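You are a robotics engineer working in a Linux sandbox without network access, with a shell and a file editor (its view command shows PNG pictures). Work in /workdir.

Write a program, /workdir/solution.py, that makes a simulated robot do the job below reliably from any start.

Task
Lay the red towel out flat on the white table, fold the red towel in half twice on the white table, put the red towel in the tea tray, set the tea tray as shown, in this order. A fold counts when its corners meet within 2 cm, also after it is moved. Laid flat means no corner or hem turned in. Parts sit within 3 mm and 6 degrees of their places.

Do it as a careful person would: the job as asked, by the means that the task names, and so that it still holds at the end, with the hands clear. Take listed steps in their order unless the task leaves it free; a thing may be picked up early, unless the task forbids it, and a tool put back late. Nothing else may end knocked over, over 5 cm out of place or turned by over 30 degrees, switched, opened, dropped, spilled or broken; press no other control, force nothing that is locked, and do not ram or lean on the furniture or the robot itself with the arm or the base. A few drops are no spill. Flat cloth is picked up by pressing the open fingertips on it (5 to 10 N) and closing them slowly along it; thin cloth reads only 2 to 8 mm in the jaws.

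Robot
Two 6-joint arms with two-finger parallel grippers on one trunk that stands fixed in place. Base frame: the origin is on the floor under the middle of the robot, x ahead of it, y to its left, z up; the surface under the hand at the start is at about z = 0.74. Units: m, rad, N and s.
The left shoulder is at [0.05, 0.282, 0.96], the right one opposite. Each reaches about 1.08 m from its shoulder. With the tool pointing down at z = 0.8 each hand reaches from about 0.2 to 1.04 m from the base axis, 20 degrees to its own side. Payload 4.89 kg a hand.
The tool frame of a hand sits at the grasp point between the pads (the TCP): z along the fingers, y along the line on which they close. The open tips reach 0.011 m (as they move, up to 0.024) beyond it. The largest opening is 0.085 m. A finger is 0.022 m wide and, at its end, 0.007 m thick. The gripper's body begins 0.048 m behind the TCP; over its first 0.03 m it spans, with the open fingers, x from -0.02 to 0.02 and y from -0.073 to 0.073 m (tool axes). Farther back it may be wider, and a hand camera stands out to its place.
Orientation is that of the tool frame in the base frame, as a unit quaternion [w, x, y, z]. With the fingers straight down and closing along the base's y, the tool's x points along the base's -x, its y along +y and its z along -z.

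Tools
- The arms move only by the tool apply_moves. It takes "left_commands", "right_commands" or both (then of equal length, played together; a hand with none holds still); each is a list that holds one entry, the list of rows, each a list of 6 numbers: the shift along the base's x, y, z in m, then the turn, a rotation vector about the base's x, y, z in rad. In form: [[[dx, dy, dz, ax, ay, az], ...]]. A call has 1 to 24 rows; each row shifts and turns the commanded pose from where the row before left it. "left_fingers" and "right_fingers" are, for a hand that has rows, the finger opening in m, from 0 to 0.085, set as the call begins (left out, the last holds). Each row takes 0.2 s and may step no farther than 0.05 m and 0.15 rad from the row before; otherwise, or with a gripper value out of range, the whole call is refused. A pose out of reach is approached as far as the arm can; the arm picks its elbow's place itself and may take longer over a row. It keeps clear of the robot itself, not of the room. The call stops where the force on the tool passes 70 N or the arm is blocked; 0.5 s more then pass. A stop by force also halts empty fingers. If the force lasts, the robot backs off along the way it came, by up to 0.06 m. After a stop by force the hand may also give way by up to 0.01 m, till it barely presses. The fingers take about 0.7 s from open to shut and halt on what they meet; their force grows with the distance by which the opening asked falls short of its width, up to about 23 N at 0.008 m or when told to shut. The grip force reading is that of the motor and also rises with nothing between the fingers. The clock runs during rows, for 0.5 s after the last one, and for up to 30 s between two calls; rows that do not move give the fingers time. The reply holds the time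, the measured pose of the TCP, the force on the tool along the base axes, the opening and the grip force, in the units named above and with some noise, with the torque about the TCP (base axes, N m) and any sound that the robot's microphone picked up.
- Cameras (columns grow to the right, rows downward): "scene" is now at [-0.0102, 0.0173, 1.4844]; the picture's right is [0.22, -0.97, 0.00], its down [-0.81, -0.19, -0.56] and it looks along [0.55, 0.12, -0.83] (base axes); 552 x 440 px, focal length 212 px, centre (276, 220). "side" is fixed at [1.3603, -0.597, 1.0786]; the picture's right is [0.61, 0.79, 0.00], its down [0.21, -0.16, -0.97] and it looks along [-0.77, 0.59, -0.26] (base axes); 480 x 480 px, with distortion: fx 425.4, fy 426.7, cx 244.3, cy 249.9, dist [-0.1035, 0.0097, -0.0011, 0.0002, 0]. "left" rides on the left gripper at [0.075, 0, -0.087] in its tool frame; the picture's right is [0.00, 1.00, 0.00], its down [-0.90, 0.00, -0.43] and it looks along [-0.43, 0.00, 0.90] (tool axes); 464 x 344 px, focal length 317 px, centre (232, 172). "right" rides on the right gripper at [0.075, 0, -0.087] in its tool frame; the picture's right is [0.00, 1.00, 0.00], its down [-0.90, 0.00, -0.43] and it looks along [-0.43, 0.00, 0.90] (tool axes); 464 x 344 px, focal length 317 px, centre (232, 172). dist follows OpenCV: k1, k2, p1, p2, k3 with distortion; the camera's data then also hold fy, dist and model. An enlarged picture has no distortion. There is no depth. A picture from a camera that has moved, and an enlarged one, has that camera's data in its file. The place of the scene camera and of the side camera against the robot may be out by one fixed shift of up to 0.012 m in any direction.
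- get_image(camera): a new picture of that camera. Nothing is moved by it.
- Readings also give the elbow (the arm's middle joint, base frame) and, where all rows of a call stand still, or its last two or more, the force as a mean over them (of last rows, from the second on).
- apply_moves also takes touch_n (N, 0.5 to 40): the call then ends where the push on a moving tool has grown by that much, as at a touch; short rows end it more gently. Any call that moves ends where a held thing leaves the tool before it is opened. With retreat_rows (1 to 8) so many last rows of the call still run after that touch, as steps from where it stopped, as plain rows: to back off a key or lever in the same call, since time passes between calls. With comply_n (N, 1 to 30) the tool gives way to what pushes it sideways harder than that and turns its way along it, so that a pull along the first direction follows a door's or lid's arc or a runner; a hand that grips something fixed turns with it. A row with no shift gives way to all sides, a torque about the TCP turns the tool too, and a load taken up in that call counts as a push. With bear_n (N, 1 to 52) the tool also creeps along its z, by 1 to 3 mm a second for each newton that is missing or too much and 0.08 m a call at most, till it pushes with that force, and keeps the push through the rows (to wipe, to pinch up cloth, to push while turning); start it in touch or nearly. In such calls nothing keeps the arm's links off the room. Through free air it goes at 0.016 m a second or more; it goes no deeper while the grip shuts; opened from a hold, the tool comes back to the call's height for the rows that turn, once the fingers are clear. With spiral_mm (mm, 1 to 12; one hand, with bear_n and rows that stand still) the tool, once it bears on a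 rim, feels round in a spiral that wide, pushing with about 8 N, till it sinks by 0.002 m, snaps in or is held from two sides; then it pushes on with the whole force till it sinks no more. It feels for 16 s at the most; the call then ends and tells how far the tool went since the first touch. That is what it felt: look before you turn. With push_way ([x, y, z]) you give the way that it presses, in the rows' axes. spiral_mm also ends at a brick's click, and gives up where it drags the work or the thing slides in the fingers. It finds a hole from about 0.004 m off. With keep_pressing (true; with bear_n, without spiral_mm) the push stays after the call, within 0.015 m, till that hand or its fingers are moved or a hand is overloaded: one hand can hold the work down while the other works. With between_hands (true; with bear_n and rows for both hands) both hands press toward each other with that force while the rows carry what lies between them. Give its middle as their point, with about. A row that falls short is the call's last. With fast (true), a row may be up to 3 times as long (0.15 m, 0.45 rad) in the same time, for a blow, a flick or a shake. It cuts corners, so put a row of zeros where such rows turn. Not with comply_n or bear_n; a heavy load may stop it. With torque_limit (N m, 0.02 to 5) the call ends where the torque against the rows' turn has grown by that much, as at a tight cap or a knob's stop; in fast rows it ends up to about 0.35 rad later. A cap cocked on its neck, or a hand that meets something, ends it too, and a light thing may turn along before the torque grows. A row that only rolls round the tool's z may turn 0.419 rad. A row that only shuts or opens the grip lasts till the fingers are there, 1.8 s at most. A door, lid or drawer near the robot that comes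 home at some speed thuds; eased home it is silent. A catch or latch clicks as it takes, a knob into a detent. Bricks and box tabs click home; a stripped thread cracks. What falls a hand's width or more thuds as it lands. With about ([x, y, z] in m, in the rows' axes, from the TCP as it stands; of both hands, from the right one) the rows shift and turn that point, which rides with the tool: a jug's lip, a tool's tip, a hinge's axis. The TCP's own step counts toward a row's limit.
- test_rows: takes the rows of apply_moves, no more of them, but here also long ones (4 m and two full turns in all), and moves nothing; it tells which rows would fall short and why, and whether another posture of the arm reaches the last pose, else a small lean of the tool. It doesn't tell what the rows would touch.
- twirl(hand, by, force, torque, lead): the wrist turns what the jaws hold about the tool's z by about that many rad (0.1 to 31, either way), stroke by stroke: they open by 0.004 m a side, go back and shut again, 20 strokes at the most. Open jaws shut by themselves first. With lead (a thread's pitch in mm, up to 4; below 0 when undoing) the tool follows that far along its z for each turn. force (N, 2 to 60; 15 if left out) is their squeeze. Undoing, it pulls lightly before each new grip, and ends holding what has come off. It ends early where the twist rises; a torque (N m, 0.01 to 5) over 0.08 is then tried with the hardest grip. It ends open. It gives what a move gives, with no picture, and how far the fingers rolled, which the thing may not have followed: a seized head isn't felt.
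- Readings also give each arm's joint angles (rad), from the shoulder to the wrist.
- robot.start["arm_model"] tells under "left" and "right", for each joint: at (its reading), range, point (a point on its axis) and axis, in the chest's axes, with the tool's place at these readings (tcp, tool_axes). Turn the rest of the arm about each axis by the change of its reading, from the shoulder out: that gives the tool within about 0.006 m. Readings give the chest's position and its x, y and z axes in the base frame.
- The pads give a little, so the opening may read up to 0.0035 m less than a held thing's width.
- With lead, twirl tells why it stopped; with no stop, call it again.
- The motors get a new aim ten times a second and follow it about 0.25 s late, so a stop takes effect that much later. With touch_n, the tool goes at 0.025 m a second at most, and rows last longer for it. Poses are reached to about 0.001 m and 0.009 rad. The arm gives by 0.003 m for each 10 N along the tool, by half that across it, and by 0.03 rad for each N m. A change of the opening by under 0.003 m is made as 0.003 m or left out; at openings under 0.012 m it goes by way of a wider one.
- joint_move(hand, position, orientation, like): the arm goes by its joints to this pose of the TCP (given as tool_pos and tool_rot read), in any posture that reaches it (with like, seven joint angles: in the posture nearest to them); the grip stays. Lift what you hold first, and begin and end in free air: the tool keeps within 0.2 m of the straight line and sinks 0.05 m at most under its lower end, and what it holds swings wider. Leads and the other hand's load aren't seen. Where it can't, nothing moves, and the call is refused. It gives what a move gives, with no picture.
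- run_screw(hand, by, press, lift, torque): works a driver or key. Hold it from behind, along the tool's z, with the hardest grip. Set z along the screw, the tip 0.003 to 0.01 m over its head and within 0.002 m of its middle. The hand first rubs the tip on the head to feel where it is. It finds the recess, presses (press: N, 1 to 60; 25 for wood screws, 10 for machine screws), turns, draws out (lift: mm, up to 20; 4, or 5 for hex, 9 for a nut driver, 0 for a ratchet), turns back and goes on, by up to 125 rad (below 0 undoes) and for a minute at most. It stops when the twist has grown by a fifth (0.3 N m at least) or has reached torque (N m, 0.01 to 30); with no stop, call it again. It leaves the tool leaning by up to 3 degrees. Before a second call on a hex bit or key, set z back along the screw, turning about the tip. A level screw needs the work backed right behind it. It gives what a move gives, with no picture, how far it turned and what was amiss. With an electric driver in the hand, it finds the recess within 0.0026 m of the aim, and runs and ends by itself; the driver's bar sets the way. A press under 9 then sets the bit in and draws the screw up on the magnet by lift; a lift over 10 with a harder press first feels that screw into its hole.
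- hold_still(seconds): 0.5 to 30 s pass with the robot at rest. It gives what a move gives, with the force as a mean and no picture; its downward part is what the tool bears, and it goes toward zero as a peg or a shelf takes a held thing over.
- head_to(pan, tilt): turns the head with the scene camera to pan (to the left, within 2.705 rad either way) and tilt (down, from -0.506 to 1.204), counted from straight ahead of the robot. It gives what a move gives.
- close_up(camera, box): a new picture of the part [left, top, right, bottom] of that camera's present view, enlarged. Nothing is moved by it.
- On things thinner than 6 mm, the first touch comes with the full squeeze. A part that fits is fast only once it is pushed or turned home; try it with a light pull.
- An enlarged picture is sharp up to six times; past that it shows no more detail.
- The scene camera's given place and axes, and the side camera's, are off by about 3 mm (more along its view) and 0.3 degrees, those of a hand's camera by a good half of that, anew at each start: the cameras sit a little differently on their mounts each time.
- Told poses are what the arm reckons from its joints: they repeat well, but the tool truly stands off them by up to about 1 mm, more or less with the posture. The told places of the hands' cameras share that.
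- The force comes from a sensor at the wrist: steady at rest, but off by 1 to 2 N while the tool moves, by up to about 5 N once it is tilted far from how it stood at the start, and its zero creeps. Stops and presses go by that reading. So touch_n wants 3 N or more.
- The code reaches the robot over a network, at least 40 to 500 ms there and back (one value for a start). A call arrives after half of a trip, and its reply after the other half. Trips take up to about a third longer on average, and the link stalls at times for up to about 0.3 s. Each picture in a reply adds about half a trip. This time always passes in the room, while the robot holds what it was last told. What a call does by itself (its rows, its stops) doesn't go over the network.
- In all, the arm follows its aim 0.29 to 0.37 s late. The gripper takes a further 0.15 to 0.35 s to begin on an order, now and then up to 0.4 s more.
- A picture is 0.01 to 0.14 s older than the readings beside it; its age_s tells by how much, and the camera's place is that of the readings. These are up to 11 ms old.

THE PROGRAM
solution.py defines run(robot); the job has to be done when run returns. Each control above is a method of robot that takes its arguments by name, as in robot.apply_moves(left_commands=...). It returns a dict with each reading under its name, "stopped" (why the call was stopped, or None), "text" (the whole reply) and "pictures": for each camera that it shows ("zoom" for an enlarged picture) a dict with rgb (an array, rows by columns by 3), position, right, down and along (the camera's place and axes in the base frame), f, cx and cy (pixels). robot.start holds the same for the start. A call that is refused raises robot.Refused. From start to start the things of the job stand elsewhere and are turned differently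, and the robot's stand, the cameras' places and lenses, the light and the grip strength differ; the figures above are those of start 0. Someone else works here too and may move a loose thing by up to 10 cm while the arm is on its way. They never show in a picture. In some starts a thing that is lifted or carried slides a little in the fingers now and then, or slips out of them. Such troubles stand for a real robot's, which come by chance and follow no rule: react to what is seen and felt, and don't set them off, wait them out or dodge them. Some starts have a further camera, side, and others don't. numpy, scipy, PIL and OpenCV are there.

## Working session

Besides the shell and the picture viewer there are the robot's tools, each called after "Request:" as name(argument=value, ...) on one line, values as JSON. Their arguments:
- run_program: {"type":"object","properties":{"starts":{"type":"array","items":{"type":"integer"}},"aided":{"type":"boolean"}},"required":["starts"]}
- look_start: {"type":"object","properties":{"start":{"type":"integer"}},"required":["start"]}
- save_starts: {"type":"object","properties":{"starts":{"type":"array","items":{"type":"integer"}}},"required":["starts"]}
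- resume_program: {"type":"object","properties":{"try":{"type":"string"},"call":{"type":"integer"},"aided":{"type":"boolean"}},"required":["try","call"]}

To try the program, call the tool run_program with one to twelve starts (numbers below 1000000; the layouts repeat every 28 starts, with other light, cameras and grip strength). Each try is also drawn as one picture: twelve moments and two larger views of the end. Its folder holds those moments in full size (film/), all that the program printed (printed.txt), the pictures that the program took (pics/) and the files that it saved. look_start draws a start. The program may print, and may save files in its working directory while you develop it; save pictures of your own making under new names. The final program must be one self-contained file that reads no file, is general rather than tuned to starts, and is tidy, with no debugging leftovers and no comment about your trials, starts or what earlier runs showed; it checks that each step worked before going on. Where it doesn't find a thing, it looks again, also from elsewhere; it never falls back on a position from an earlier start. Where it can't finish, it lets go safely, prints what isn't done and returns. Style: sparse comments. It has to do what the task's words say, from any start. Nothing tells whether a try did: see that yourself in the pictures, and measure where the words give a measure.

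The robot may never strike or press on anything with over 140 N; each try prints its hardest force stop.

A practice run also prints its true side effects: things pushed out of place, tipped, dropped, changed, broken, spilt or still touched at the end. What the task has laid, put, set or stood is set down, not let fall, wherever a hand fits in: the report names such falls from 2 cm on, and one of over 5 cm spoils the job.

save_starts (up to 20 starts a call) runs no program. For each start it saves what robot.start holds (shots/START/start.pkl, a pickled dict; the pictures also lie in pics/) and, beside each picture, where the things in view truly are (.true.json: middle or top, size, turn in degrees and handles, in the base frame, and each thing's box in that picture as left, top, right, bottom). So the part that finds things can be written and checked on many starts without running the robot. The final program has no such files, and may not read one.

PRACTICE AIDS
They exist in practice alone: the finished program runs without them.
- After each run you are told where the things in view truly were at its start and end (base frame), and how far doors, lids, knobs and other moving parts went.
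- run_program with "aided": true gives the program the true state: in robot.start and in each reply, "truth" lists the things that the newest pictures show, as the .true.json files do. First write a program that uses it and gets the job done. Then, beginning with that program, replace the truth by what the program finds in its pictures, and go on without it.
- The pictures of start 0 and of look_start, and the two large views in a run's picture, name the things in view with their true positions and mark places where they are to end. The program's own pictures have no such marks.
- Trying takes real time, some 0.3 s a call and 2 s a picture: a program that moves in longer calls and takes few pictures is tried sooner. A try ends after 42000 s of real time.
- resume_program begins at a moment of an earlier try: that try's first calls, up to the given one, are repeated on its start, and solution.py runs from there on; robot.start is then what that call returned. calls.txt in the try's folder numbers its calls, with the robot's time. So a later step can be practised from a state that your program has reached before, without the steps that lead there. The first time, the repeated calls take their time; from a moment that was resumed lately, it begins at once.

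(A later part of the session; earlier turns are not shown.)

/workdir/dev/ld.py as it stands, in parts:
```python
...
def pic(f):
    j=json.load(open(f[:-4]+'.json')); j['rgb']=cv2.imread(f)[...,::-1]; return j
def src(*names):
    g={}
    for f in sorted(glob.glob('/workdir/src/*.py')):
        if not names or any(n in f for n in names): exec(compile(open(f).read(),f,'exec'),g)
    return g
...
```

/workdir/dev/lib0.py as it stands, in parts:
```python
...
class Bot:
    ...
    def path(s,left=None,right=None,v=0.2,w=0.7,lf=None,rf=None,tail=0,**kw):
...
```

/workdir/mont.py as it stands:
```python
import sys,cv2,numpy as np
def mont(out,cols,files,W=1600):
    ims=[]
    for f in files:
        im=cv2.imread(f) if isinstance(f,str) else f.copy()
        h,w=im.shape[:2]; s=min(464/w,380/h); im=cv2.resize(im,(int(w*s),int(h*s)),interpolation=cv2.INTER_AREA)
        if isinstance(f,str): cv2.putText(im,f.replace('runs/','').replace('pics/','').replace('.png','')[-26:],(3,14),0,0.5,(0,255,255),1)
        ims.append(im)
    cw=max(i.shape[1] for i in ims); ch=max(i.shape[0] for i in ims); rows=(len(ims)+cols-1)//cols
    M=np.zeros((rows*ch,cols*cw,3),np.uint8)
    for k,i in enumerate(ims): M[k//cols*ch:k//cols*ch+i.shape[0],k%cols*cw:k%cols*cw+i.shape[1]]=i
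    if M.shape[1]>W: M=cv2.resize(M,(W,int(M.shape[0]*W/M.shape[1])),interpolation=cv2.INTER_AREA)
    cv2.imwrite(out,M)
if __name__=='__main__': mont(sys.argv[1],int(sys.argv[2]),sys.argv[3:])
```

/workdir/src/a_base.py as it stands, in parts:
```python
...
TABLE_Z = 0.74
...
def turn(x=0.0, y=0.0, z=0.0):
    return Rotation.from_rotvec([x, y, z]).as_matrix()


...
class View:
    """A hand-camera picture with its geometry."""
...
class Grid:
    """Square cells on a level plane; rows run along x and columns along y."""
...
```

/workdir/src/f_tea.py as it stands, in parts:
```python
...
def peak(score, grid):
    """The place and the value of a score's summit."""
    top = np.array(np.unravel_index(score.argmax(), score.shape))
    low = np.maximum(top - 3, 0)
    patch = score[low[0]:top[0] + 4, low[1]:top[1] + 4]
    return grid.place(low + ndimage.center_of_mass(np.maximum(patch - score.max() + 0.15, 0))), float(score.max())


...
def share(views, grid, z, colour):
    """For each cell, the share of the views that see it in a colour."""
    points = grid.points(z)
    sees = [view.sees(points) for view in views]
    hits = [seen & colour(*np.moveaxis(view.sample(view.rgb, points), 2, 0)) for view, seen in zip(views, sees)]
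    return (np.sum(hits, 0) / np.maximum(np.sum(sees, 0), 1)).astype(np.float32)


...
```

```bash
cd /workdir; for n in 115 116 118 120 122; do echo "## $n"; grep -vE "^\[.*\]     \[" runs/060_start$n/log.txt | grep -B6 -A4 -E "stop:|! " | cut -c1-170 | head -34; done
```

```text
## 115
[   2 c2 t2] < survey O(0.200)  TRUE [[0.955, -0.044, 0.741], [1.036, -0.049, 0.741], [0.87, -0.022, 0.755], [0.772, -0.105, 0.743]] sides [81, 168, 128, 192] top 0.814 o
[  27 c15 t18] TEA tray [0.394, -0.092] 0.000 gggshhh [0.1, 0.08, 0.07, 0.08, 0.08, 0.07, 0.07, 0.08, 0.1, 0.09, 0.1, 0.11, 0.14, 0.19, 0.28, 0.4, 0.53, 0.42, 0.26, 0.18,
[  37 c18 t32] pin ring (0.4201,0.0070) moved 1.9 yaw 3.1 sc 0.87 
[  42 c21 t39] pin ring (0.4212,0.0053) moved 3.9 yaw 0.0 sc 0.96 
[  44 c23 t42] pin ring (0.2895,0.0061) moved 2.6 yaw 0.0 sc 0.94 
[  47 c25 t45] pin glass holder (0.2572,0.1086) moved 0.2 yaw 0.8 sc 0.86 err(-0.8,0.6) z0.740 t0
[  51 c28 t51] ! pick the fingers met something at the glass holder
[  51 c28 t51] ! bring the fingers met something at the glass holder
[  71 c43 t70] TEA tray [0.395, -0.092] 0.000 gggshhh [0.09, 0.07, 0.07, 0.07, 0.07, 0.08, 0.08, 0.08, 0.09, 0.1, 0.1, 0.11, 0.14, 0.18, 0.27, 0.39, 0.53, 0.42, 0.26, 0.1
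[  77 c45 t78] pin ring (0.2895,0.0062) moved 2.5 yaw 0.0 sc 0.94 
[  79 c47 t81] pin glass holder (0.2860,0.1174) moved 0.7 yaw -0.6 sc 0.96 err(-1.0,1.4) z0.740 t0
[  86 c51 t89] < pick [0.286, 0.117] w 0.0853 0.0472 
## 116
[ 136 c70 t141] pin tea glass (0.3583,0.1888) moved 4.6 yaw -0.0 sc 0.77 err(0.3,-0.2) z0.740 t0
[ 144 c74 t150] < pick [0.358, 0.189] w 0.0851 0.0476 
[ 155 c77 t159] down True lack 0.5 off [0.5, -0.1] F [-0.3, 0.3, 0.4] w 0.0476
[ 160 c81 t165] pin tea glass (0.2895,0.0053) moved 0.8 yaw 0.0 sc 0.79 err(-0.5,-0.7) z0.749 t0
[ 163 c83 t167] pin glass holder (0.3547,0.0057) moved 6.2 yaw 0.0 sc 0.94 err(-0.3,-0.3) z0.744 t0
[ 166 c85 t170] pin tea glass (0.4349,0.1767) moved 4.5 yaw -0.0 sc 0.83 err(-0.1,-0.3) z0.740 t0
[ 173 c89 t180] ! pick the tea glass is not in the fingers
[ 173 c89 t180] ! bring the tea glass is not in the fingers
[ 198 c104 t201] TEA tray [0.397, -0.09] -0.010 gggshh [0.1, 0.09, 0.07, 0.07, 0.08, 0.08, 0.09, 0.1, 0.11, 0.1, 0.1, 0.11, 0.14, 0.19, 0.26, 0.42, 0.51, 0.39, 0.25, 0.16
[ 204 c106 t210] pin glass holder (0.3542,0.0058) moved 6.9 yaw -0.0 sc 0.93 err(-0.8,-0.2) z0.744 t0
[ 207 c108 t213] pin tea glass (0.3928,0.0960) moved 4.3 yaw -0.0 sc 0.87 err(-0.2,-0.0) z0.740 t0
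[ 214 c112 t221] < pick [0.393, 0.096] w 0.0851 0.0483 
## 118
[ 211 c90 t203] < pick [0.345, 0.126] w 0.0852 0.0483 
[ 224 c93 t213] down True lack -0.6 off [-0.3, 0.3] F [0.4, -0.1, 0.7] w 0.0483
[ 229 c97 t219] pin tea glass (0.3541,-0.0440) moved 0.5 yaw 0.0 sc 0.75 err(0.1,0.0) z0.749 t0
[ 232 c99 t222] pin glass holder (0.4207,-0.0455) moved 7.7 yaw 0.0 sc 0.92 err(-0.3,0.5) z0.744 t0
[ 234 c101 t225] pin tea glass (0.2538,0.1285) moved 1.9 yaw 0.2 sc 0.86 err(0.8,0.5) z0.740 t0
[ 241 c105 t234] < pick [0.254, 0.129] w 0.0852 0.0489 
[ 244 c106 t236]    stop: stopped in row 6 (right hand): the held thing left the tool; the commanded pose is now the measured one
[ 244 c106 t236] ! bring stopped in row 6 (right hand): the held thing left the tool; the commanded pose is now the measured one
[ 266 c121 t259] TEA tray [0.396, -0.14] 0.000 ggsh [0.11, 0.1, 0.07, 0.07, 0.08, 0.08, 0.09, 0.09, 0.1, 0.1, 0.1, 0.1, 0.13, 0.18, 0.26, 0.35, 0.44, 0.35, 0.23, 0.15, 0.
[ 288 c134 t282] TEA tray [0.393, -0.142] 0.000 ggsh [0.06, 0.06, 0.06, 0.07, 0.08, 0.07, 0.07, 0.08, 0.09, 0.1, 0.1, 0.1, 0.13, 0.16, 0.25, 0.41, 0.54, 0.34, 0.24, 0.16,
[ 310 c147 t305] TEA tray [0.396, -0.142] 0.000 ggsh [0.06, 0.06, 0.07, 0.06, 0.07, 0.07, 0.08, 0.08, 0.09, 0.1, 0.1, 0.12, 0.14, 0.19, 0.29, 0.37, 0.47, 0.35, 0.23, 0.16
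[ 310 c147 t305] ! bring no tea glass is in sight
[ 335 c162 t332] TEA tray [0.396, -0.14] 0.000 ggsh [0.11, 0.1, 0.07, 0.08, 0.09, 0.09, 0.09, 0.1, 0.11, 0.11, 0.1, 0.1, 0.14, 0.18, 0.27, 0.35, 0.43, 0.34, 0.23, 0.15, 0
[ 359 c175 t355] TEA tray [0.394, -0.142] 0.000 ggsh [0.06, 0.06, 0.07, 0.07, 0.08, 0.07, 0.07, 0.08, 0.09, 0.09, 0.11, 0.1, 0.12, 0.16, 0.24, 0.41, 0.55, 0.37, 0.26, 0.1
[ 382 c188 t379] TEA tray [0.397, -0.142] 0.000 ggsh [0.05, 0.06, 0.06, 0.06, 0.07, 0.07, 0.08, 0.08, 0.09, 0.09, 0.09, 0.12, 0.14, 0.18, 0.26, 0.32, 0.42, 0.31, 0.21, 0.
[ 382 c188 t379] ! bring no tea glass is in sight
[ 408 c203 t406] TEA tray [0.396, -0.14] 0.000 ggsh [0.12, 0.1, 0.07, 0.07, 0.09, 0.09, 0.09, 0.1, 0.11, 0.1, 0.1, 0.11, 0.14, 0.18, 0.26, 0.36, 0.43, 0.34, 0.23, 0.15, 0
[ 431 c216 t429] TEA tray [0.394, -0.142] 0.000 ggsh [0.07, 0.06, 0.06, 0.07, 0.08, 0.08, 0.08, 0.08, 0.09, 0.09, 0.1, 0.11, 0.12, 0.16, 0.25, 0.42, 0.55, 0.35, 0.24, 0.1
[ 454 c229 t453] TEA tray [0.396, -0.142] 0.000 ggsh [0.05, 0.05, 0.06, 0.06, 0.06, 0.07, 0.08, 0.08, 0.09, 0.09, 0.1, 0.12, 0.14, 0.19, 0.28, 0.35, 0.45, 0.34, 0.23, 0.1
[ 454 c229 t453] ! bring no tea glass is in sight
[ 480 c244 t480] TEA tray [0.395, -0.14] 0.000 ggsh [0.11, 0.1, 0.07, 0.07, 0.08, 0.08, 0.09, 0.09, 0.1, 0.1, 0.1, 0.11, 0.13, 0.17, 0.25, 0.36, 0.45, 0.35, 0.23, 0.15, 0
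[ 503 c257 t503] TEA tray [0.394, -0.142] 0.000 ggsh [0.06, 0.06, 0.06, 0.07, 0.08, 0.08, 0.08, 0.08, 0.09, 0.1, 0.11, 0.11, 0.13, 0.15, 0.24, 0.42, 0.54, 0.35, 0.24, 0.1
[ 527 c270 t527] TEA tray [0.396, -0.141] 0.000 ggsh [0.05, 0.05, 0.06, 0.06, 0.06, 0.07, 0.07, 0.08, 0.09, 0.1, 0.1, 0.13, 0.14, 0.18, 0.27, 0.37, 0.46, 0.34, 0.22, 0.16
[ 527 c270 t527] ! bring no tea glass is in sight
[ 553 c285 t553] TEA tray [0.396, -0.14] -0.010 ggsh [0.11, 0.1, 0.07, 0.08, 0.09, 0.09, 0.1, 0.1, 0.1, 0.11, 0.1, 0.11, 0.14, 0.16, 0.25, 0.36, 0.45, 0.35, 0.22, 0.14, 0
[ 575 c298 t577] TEA tray [0.393, -0.142] 0.000 ggsh [0.07, 0.06, 0.06, 0.07, 0.07, 0.08, 0.08, 0.08, 0.09, 0.11, 0.11, 0.11, 0.13, 0.17, 0.24, 0.42, 0.54, 0.34, 0.25, 0.
[ 597 c311 t600] TEA tray [0.396, -0.142] 0.000 ggsh [0.06, 0.06, 0.06, 0.06, 0.06, 0.07, 0.07, 0.08, 0.09, 0.1, 0.1, 0.12, 0.14, 0.19, 0.29, 0.36, 0.46, 0.35, 0.23, 0.16
[ 597 c311 t600] ! bring no tea glass is in sight
[ 621 c326 t627] TEA tray [0.396, -0.14] 0.000 ggsh [0.11, 0.1, 0.07, 0.07, 0.08, 0.08, 0.09, 0.09, 0.1, 0.1, 0.1, 0.11, 0.13, 0.18, 0.27, 0.37, 0.46, 0.36, 0.23, 0.15, 0
[ 643 c339 t650] TEA tray [0.394, -0.142] 0.000 ggsh [0.07, 0.06, 0.06, 0.07, 0.08, 0.08, 0.08, 0.08, 0.09, 0.1, 0.1, 0.1, 0.13, 0.16, 0.25, 0.42, 0.54, 0.36, 0.26, 0.17,
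[ 666 c352 t673] TEA tray [0.395, -0.142] 0.000 ggsh [0.05, 0.05, 0.06, 0.06, 0.06, 0.07, 0.08, 0.08, 0.09, 0.09, 0.1, 0.12, 0.14, 0.19, 0.28, 0.36, 0.47, 0.34, 0.23, 0.1
[ 666 c352 t673] ! bring no tea glass is in sight
[ 693 c367 t700] TEA tray [0.396, -0.14] 0.000 ggsh [0.11, 0.1, 0.07, 0.07, 0.08, 0.08, 0.09, 0.09, 0.11, 0.1, 0.11, 0.11, 0.13, 0.18, 0.27, 0.37, 0.45, 0.35, 0.23, 0.15,
[ 716 c380 t724] TEA tray [0.393, -0.142] 0.000 ggsh [0.07, 0.07, 0.06, 0.07, 0.08, 0.08, 0.08, 0.08, 0.09, 0.09, 0.1, 0.11, 0.13, 0.17, 0.25, 0.42, 0.53, 0.33, 0.24, 0.1
## 120
[   3 c2 t2] < survey O(0.198)  TRUE [[0.955, -0.044, 0.741], [1.036, -0.049, 0.741], [0.87, -0.022, 0.755], [0.772, -0.105, 0.743]] sides [81, 168, 128, 192] top 0.814 o
[  34 c15 t25] TEA tray [0.393, -0.09] 0.000 gggshhh [0.1, 0.08, 0.07, 0.07, 0.07, 0.08, 0.07, 0.07, 0.08, 0.08, 0.1, 0.11, 0.13, 0.18, 0.28, 0.43, 0.57, 0.44, 0.26, 0.17
[  44 c18 t41] pin ring (0.4215,0.0053) moved 6.2 yaw 3.1 sc 0.87 
[  50 c21 t49] pin ring (0.4194,0.0051) moved 5.6 yaw 0.0 sc 0.96 
[  53 c23 t53] pin ring (0.2896,0.0054) moved 5.3 yaw 0.0 sc 0.95 
[  55 c25 t56] pin glass holder (0.2557,0.0971) moved 2.4 yaw 0.4 sc 0.85 err(-0.3,0.1) z0.740 t0
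[  61 c28 t64] ! pick the fingers met something at the glass holder
[  61 c28 t64] ! bring the fingers met something at the glass holder
[  85 c43 t89] TEA tray [0.393, -0.091] 0.000 gggshhh [0.1, 0.08, 0.07, 0.07, 0.07, 0.08, 0.08, 0.07, 0.08, 0.08, 0.09, 0.11, 0.14, 0.19, 0.28, 0.44, 0.58, 0.45, 0.27, 0.
[  91 c45 t98] pin ring (0.2900,0.0052) moved 5.5 yaw 0.0 sc 0.95 
[  94 c47 t102] pin glass holder (0.2847,0.0909) moved 2.4 yaw 0.7 sc 0.86 err(-1.3,0.9) z0.740 t0
[ 102 c51 t113] < pick [0.285, 0.091] w 0.0852 0.0472 
## 122
[ 142 c74 t156] < pick [0.366, 0.174] w 0.0853 0.0476 
[ 153 c77 t165] down True lack 0.2 off [0.4, 0.4] F [0.2, 0.7, 1.1] w 0.0476
[ 158 c81 t171] pin tea glass (0.2896,0.0076) moved 1.1 yaw 0.0 sc 0.82 err(-1.4,0.6) z0.749 t0
[ 161 c83 t174] pin glass holder (0.3541,0.0073) moved 1.6 yaw 0.0 sc 0.93 err(-0.9,0.3) z0.744 t0
[ 164 c85 t177] pin tea glass (0.4472,0.1892) moved 1.9 yaw -0.0 sc 0.82 err(-1.8,0.2) z0.740 t0
[ 171 c89 t186] < pick [0.447, 0.189] w 0.0853 0.0492 
[ 172 c90 t188]    stop: stopped in row 5 (right hand): the held thing left the tool; the commanded pose is now the measured one
[ 172 c90 t188] ! bring stopped in row 5 (right hand): the held thing left the tool; the commanded pose is now the measured one
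[ 197 c105 t210] TEA tray [0.396, -0.094] 0.000 ggshh [0.08, 0.08, 0.07, 0.08, 0.08, 0.08, 0.09, 0.09, 0.09, 0.1, 0.1, 0.1, 0.13, 0.18, 0.27, 0.41, 0.52, 0.4, 0.27, 0.18,
[ 219 c118 t233] TEA tray [0.395, -0.095] 0.000 ggshh [0.08, 0.07, 0.07, 0.08, 0.09, 0.08, 0.09, 0.09, 0.11, 0.12, 0.11, 0.12, 0.14, 0.18, 0.28, 0.47, 0.69, 0.46, 0.26, 0
[ 241 c131 t256] TEA tray [0.396, -0.094] 0.000 ggshh [0.07, 0.06, 0.06, 0.07, 0.07, 0.08, 0.08, 0.09, 0.1, 0.1, 0.1, 0.11, 0.14, 0.17, 0.26, 0.47, 0.7, 0.51, 0.3, 0.19, 
[ 247 c133 t265] pin glass holder (0.3543,0.0075) moved 1.4 yaw 0.0 sc 0.93 err(-0.7,0.5) z0.744 t0
[ 250 c135 t268] pin tea glass (0.2853,0.1927) moved 1.6 yaw 0.2 sc 0.8 err(-0.7,0.7) z0.740 t0
[ 256 c139 t277] < pick [0.285, 0.193] w 0.0853 0.0480 
[ 268 c142 t287] down True lack 0.5 off [0.1, 0.2] F [0.4, 0.6, 1.0] w 0.048
[ 273 c146 t292] pin tea glass (0.3545,0.0078) moved 0.3 yaw 0.0 sc 0.78 err(-1.5,0.8) z0.749 t0
[ 273 c146 t292] ! bring no tea glass is in sight
[ 295 c161 t315] TEA tray [0.396, -0.093] 0.000 ggsh [0.09, 0.09, 0.07, 0.07, 0.08, 0.08, 0.09, 0.1, 0.1, 0.1, 0.1, 0.11, 0.13, 0.17, 0.27, 0.42, 0.55, 0.41, 0.26, 0.18, 
[ 317 c174 t338] TEA tray [0.395, -0.095] 0.000 ggsh [0.08, 0.07, 0.07, 0.07, 0.08, 0.08, 0.09, 0.09, 0.09, 0.1, 0.11, 0.12, 0.14, 0.17, 0.28, 0.49, 0.7, 0.47, 0.26, 0.18
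[ 340 c187 t362] TEA tray [0.396, -0.094] 0.000 ggsh [0.06, 0.06, 0.06, 0.06, 0.07, 0.07, 0.08, 0.09, 0.09, 0.09, 0.09, 0.11, 0.13, 0.18, 0.26, 0.46, 0.71, 0.51, 0.29, 0.
[ 340 c187 t362] ! bring no tea glass is in sight
[ 364 c202 t389] TEA tray [0.395, -0.094] 0.000 ggsh [0.09, 0.09, 0.07, 0.08, 0.09, 0.08, 0.09, 0.1, 0.1, 0.1, 0.11, 0.11, 0.13, 0.17, 0.28, 0.4, 0.5, 0.39, 0.27, 0.18, 0
[ 386 c215 t412] TEA tray [0.395, -0.094] 0.000 ggsh [0.08, 0.08, 0.07, 0.07, 0.08, 0.08, 0.08, 0.09, 0.1, 0.11, 0.11, 0.13, 0.15, 0.17, 0.28, 0.49, 0.7, 0.46, 0.26, 0.18
[ 408 c228 t436] TEA tray [0.395, -0.094] 0.000 ggsh [0.06, 0.06, 0.06, 0.07, 0.07, 0.08, 0.08, 0.09, 0.09, 0.09, 0.1, 0.11, 0.13, 0.18, 0.27, 0.45, 0.64, 0.48, 0.27, 0.1
[ 408 c228 t436] ! bring no tea glass is in sight
[ 434 c243 t462] TEA tray [0.396, -0.093] 0.000 ggsh [0.1, 0.09, 0.07, 0.07, 0.08, 0.08, 0.09, 0.1, 0.11, 0.1, 0.1, 0.12, 0.13, 0.18, 0.28, 0.44, 0.55, 0.42, 0.27, 0.19, 
[ 458 c256 t486] TEA tray [0.395, -0.094] 0.000 ggsh [0.08, 0.08, 0.07, 0.07, 0.07, 0.07, 0.08, 0.08, 0.09, 0.1, 0.11, 0.13, 0.14, 0.17, 0.29, 0.49, 0.72, 0.47, 0.25, 0.1
[ 481 c269 t510] TEA tray [0.395, -0.094] 0.000 ggsh [0.07, 0.07, 0.06, 0.06, 0.07, 0.07, 0.07, 0.08, 0.09, 0.1, 0.1, 0.11, 0.13, 0.18, 0.27, 0.47, 0.69, 0.49, 0.28, 0.18
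[ 481 c269 t510] ! bring no tea glass is in sight
[ 506 c284 t536] TEA tray [0.396, -0.094] 0.000 ggsh [0.1, 0.09, 0.07, 0.08, 0.08, 0.09, 0.09, 0.1, 0.1, 0.1, 0.1, 0.11, 0.13, 0.18, 0.27, 0.39, 0.51, 0.39, 0.27, 0.19, 0
[ 529 c297 t560] TEA tray [0.395, -0.095] 0.000 ggsh [0.08, 0.08, 0.07, 0.07, 0.08, 0.08, 0.08, 0.08, 0.09, 0.1, 0.11, 0.12, 0.14, 0.18, 0.27, 0.47, 0.69, 0.47, 0.26, 0.1
[ 551 c310 t584] TEA tray [0.395, -0.094] 0.000 ggsh [0.06, 0.07, 0.06, 0.06, 0.07, 0.07, 0.08, 0.09, 0.1, 0.09, 0.1, 0.11, 0.13, 0.18, 0.27, 0.47, 0.67, 0.49, 0.27, 0.17
[ 551 c310 t584] ! bring no tea glass is in sight
[ 576 c325 t611] TEA tray [0.396, -0.094] 0.000 ggsh [0.09, 0.09, 0.07, 0.08, 0.08, 0.08, 0.09, 0.1, 0.1, 0.1, 0.1, 0.11, 0.13, 0.18, 0.28, 0.42, 0.53, 0.41, 0.27, 0.18, 
```

View /workdir/runs/060_start122/film.png

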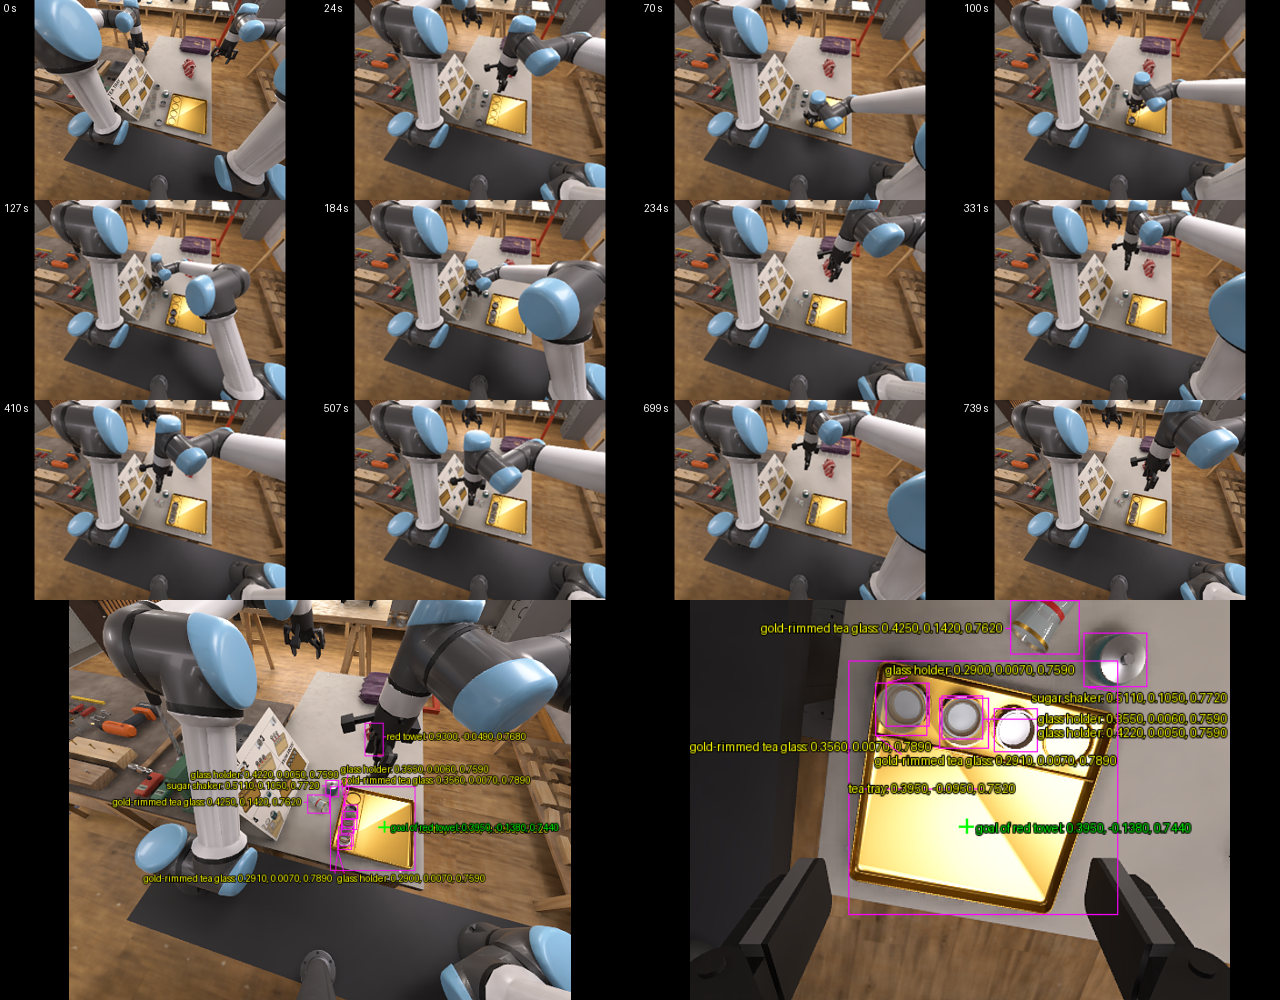

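```bash
cd /workdir; for n in 119 123; do echo "## $n"; grep -E "pin|down|SPIRAL|DONE" runs/060_start$n/log.txt | sed -E 's/^\[ *[0-9]* (c[0-9]*) t[0-9]*\]/\1/' | cut -c1-110 | head -17; done; grep -h DONE runs/060*/log.txt; python3 - <<'EOF'
import glob,cv2,numpy as np
ims=[]
for r,ks in(('060_start122',(-6,-4,-3)),('060_start118',(-3,-2,-1))):
    fs=sorted(glob.glob('/workdir/runs/%s/pics/*_right.png'%r))
    ims.append(np.hstack([cv2.imread(fs[k]) for k in ks]))
cv2.imwrite('v/m1.png',np.vstack(ims))
EOF
```

```text
## 119
c18 pin ring (0.4202,0.0055) moved 3.8 yaw 3.1 sc 0.86 
c21 pin ring (0.4197,0.0051) moved 4.0 yaw 0.0 sc 0.94 
c23 pin ring (0.2897,0.0055) moved 3.6 yaw 0.0 sc 0.94 
c25 pin glass holder (0.3559,0.0974) moved 0.8 yaw 0.6 sc 0.88 err(-1.1,0.4) z0.740 t0
c32 down True lack 0.1 off [0.3, 0.5] F [-0.2, -0.5, 1.2] w 0.0471
c36 pin glass holder (0.2895,0.0067) moved 1.2 yaw 0.0 sc 0.95 err(-0.5,0.7) z0.744 t0
c38 pin ring (0.3549,0.0059) moved 3.2 yaw 0.0 sc 0.94 
c40 pin glass holder (0.2696,0.1080) moved 0.9 yaw 0.5 sc 0.77 err(-0.4,0.0) z0.740 t0
c47 down True lack 0.0 off [0.5, -0.3] F [0.3, -0.6, 1.2] w 0.0479
c51 pin glass holder (0.3542,0.0070) moved 1.3 yaw 0.0 sc 0.95 err(-0.8,1.0) z0.744 t0
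c53 pin ring (0.4201,0.0057) moved 3.6 yaw 0.0 sc 0.94 
c55 pin glass holder (0.5748,0.1873) moved 1.0 yaw 0.4 sc 0.84 err(-0.2,0.3) z0.740 t0
c62 down True lack -0.1 off [-0.0, 0.0] F [0.2, 0.3, 1.2] w 0.0471
c66 pin glass holder (0.4193,0.0068) moved 1.4 yaw 0.0 sc 0.94 err(-0.7,0.8) z0.744 t0
c68 pin glass holder (0.2895,0.0065) moved 2.6 yaw 0.0 sc 0.95 err(-0.5,0.5) z0.744 t0
c70 pin tea glass (0.4451,0.1546) moved 1.0 yaw -0.0 sc 0.81 err(-0.9,-0.4) z0.740 t0
c77 down True lack 0.1 off [-0.1, 0.6] F [0.0, 0.5, 1.3] w 0.0479
## 123
c18 pin ring (0.4209,0.0059) moved 2.0 yaw 3.1 sc 0.85 
c21 pin ring (0.4199,0.0042) moved 2.6 yaw 0.0 sc 0.96 
c23 pin ring (0.2903,0.0056) moved 1.7 yaw 0.0 sc 0.94 
c25 pin glass holder (0.3635,0.1095) moved 1.1 yaw -0.6 sc 0.95 err(-0.5,0.5) z0.740 t0
c32 down True lack 0.3 off [-0.3, 0.3] F [0.8, -0.2, 1.0] w 0.0475
c36 pin glass holder (0.2905,0.0061) moved 0.6 yaw 0.0 sc 0.92 err(-0.5,0.1) z0.744 t0
c38 pin ring (0.3553,0.0057) moved 1.6 yaw 0.0 sc 0.95 
c40 pin glass holder (0.2868,0.1173) moved 1.4 yaw 1.2 sc 0.84 err(-0.2,0.3) z0.740 t0
c47 down True lack 0.3 off [-0.3, -0.2] F [0.3, 0.4, 1.5] w 0.0471
c51 pin glass holder (0.3531,0.0059) moved 2.2 yaw 0.0 sc 0.94 err(-0.9,-0.1) z0.744 t0
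c53 pin ring (0.4206,0.0051) moved 2.1 yaw 0.0 sc 0.95 
c55 pin glass holder (0.5000,0.1140) moved 1.2 yaw 1.3 sc 0.88 err(-0.0,0.0) z0.740 t0
c62 down True lack 0.3 off [0.5, -0.2] F [0.8, -0.3, 0.8] w 0.0467
c66 pin glass holder (0.4207,0.0055) moved 0.4 yaw 0.0 sc 0.93 err(-0.3,0.5) z0.744 t0
c68 pin glass holder (0.2907,0.0063) moved 1.7 yaw 0.0 sc 0.94 err(-0.3,0.3) z0.744 t0
c70 pin tea glass (0.2698,0.1886) moved 1.3 yaw 0.2 sc 0.8 err(-0.2,-0.4) z0.740 t0
c77 down True lack 0.1 off [-0.1, -0.1] F [0.9, 0.2, 2.0] w 0.049
[ 271 c161 t270] TEA DONE [0.543, -0.843]
[ 304 c162 t314] TEA DONE [-2.741, 1.994]
[ 253 c139 t241] TEA DONE [0.346, 0.532]
[ 261 c140 t251] TEA DONE [-0.273, -0.215]
[ 315 c161 t343] TEA DONE [-1.047, -0.106]
[ 272 c139 t274] TEA DONE [-0.502, -0.876]
```

View /workdir/v/m1.png

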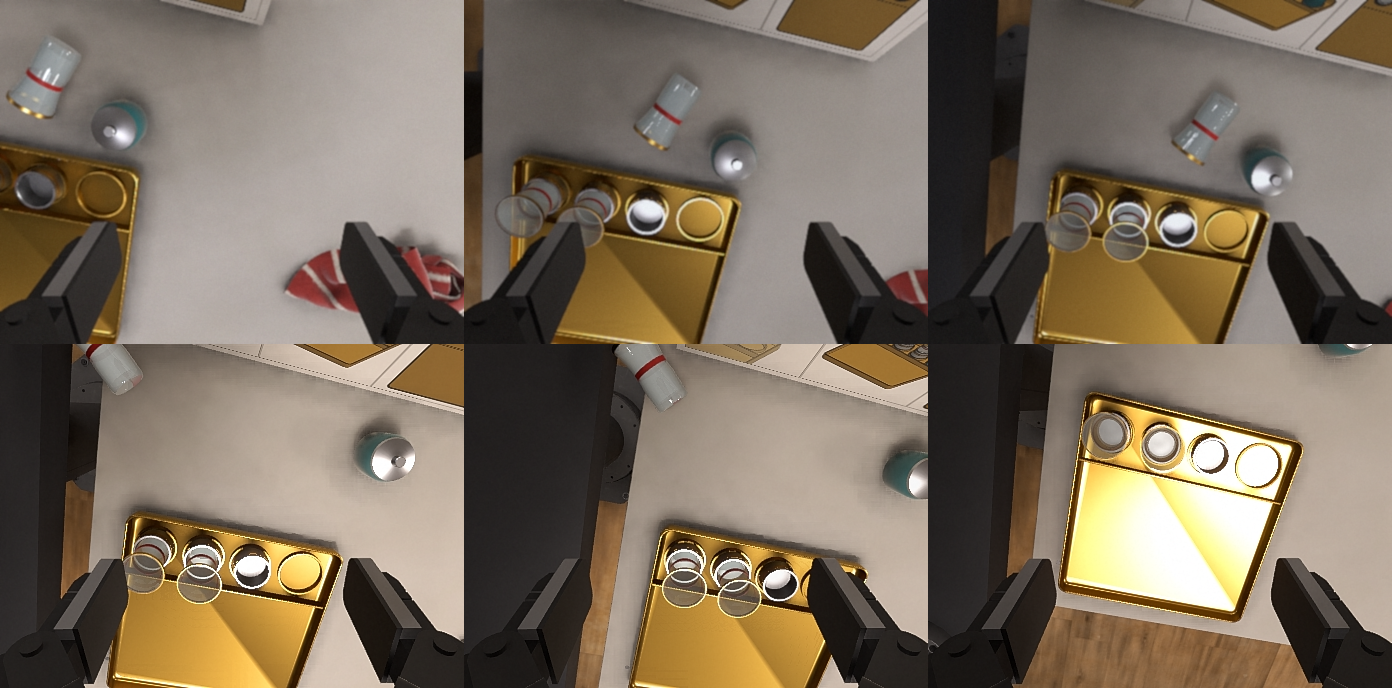

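```bash
cd /workdir; cat > dev/tea5.py <<'EOF'
import sys,time; sys.path.insert(0,'/workdir/dev')
from ld import *
G=src(); globals().update(G)
def load(run,ks):
    fs=sorted(glob.glob('/workdir/runs/%s/pics/*_right.png'%run)); return [View(pic(fs[k])) for k in ks]
def red(r,g,b): return r>1.35*np.maximum(g,b)+10
def red(r,g,b): return (r>1.4*g+8)&(r>1.4*b)&(g<1.3*b+10)
def pale(r,g,b): return (np.minimum(g,b)>1.02*r+1)&(g<1.3*r)
def find_fallen(views,grid,z):
    band,body,rim=(share(views,grid,z,c) for c in (red,pale,golden))
    reach=int(0.07/grid.step)
    offsets=np.moveaxis(np.mgrid[-reach:reach+1,-reach:reach+1],0,-1)*grid.step
    def mean(image,mask): return signal.fftconvolve(image,mask[::-1,::-1]/mask.sum(),'same')
    def fit(angle):
        u,v=np.moveaxis(offsets@turn(z=angle)[:2,:2],2,0)
        core=abs(v)<0.014
        sides_=[mean(body,core&(abs(u-m)<h)) for m,h in ((-0.026,0.018),(0.015,0.007))]
        score=np.cbrt(np.maximum(mean(band,core&(abs(u)<0.003))*sides_[0]*sides_[1],0))*(0.8+0.2*mean(rim,core&(abs(u-0.029)<0.003)))
        return *peak(score,grid),angle
    return max(map(fit,np.arange(-np.pi,np.pi,0.1)),key=lambda f:f[1]),np.dstack([body,rim,band])
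ims=[]
for run,ks in [('060_start122',range(-18,-12)),('060_start122',range(-6,0)),('060_start122',(-4,)),('060_start118',range(-18,-12)),('060_start118',range(-6,0)),('059_start9',(2,3,4,5,6)),('059_start2',(2,3,4,5,6)),('060_start123',range(-6,0)),('060_start116',range(2,8))]:
    n=int(run.split('start')[1])%28; e=-0.331 if n in (2,6,9,12,17,24) else -0.281
    V=load(run,ks); t0=time.time()
    r,im=find_fallen(V,Grid((0.15,e),(0.8,e+0.58),0.002),TABLE_Z+0.035)
    print(run,np.round(r[0],3),'%.2f %.2f'%r[1:],'%.1f'%(time.time()-t0)); ims.append((im.transpose(1,0,2)[::-1]*255).astype(np.uint8)[:290,:325])
cv2.imwrite('v/m1.png',np.vstack([np.hstack(ims[i:i+3]) for i in (0,3,6)]))
EOF
python3 dev/tea5.py
```

```text
060_start122 [0.424 0.138] 0.73 -1.94 0.8
060_start122 [0.424 0.138] 0.74 -1.94 0.9
060_start122 [0.424 0.138] 0.75 -1.94 0.7
060_start118 [0.209 0.182] 0.76 2.26 0.8
060_start118 [0.206 0.179] 0.74 2.46 0.7
059_start9 [0.392 0.073] 0.49 -1.34 0.8
059_start2 [0.354 0.137] 0.22 0.06 0.8
060_start123 [0.356 0.011] 0.24 1.46 0.8
060_start116 [0.374 0.189] 0.21 2.96 0.7
```

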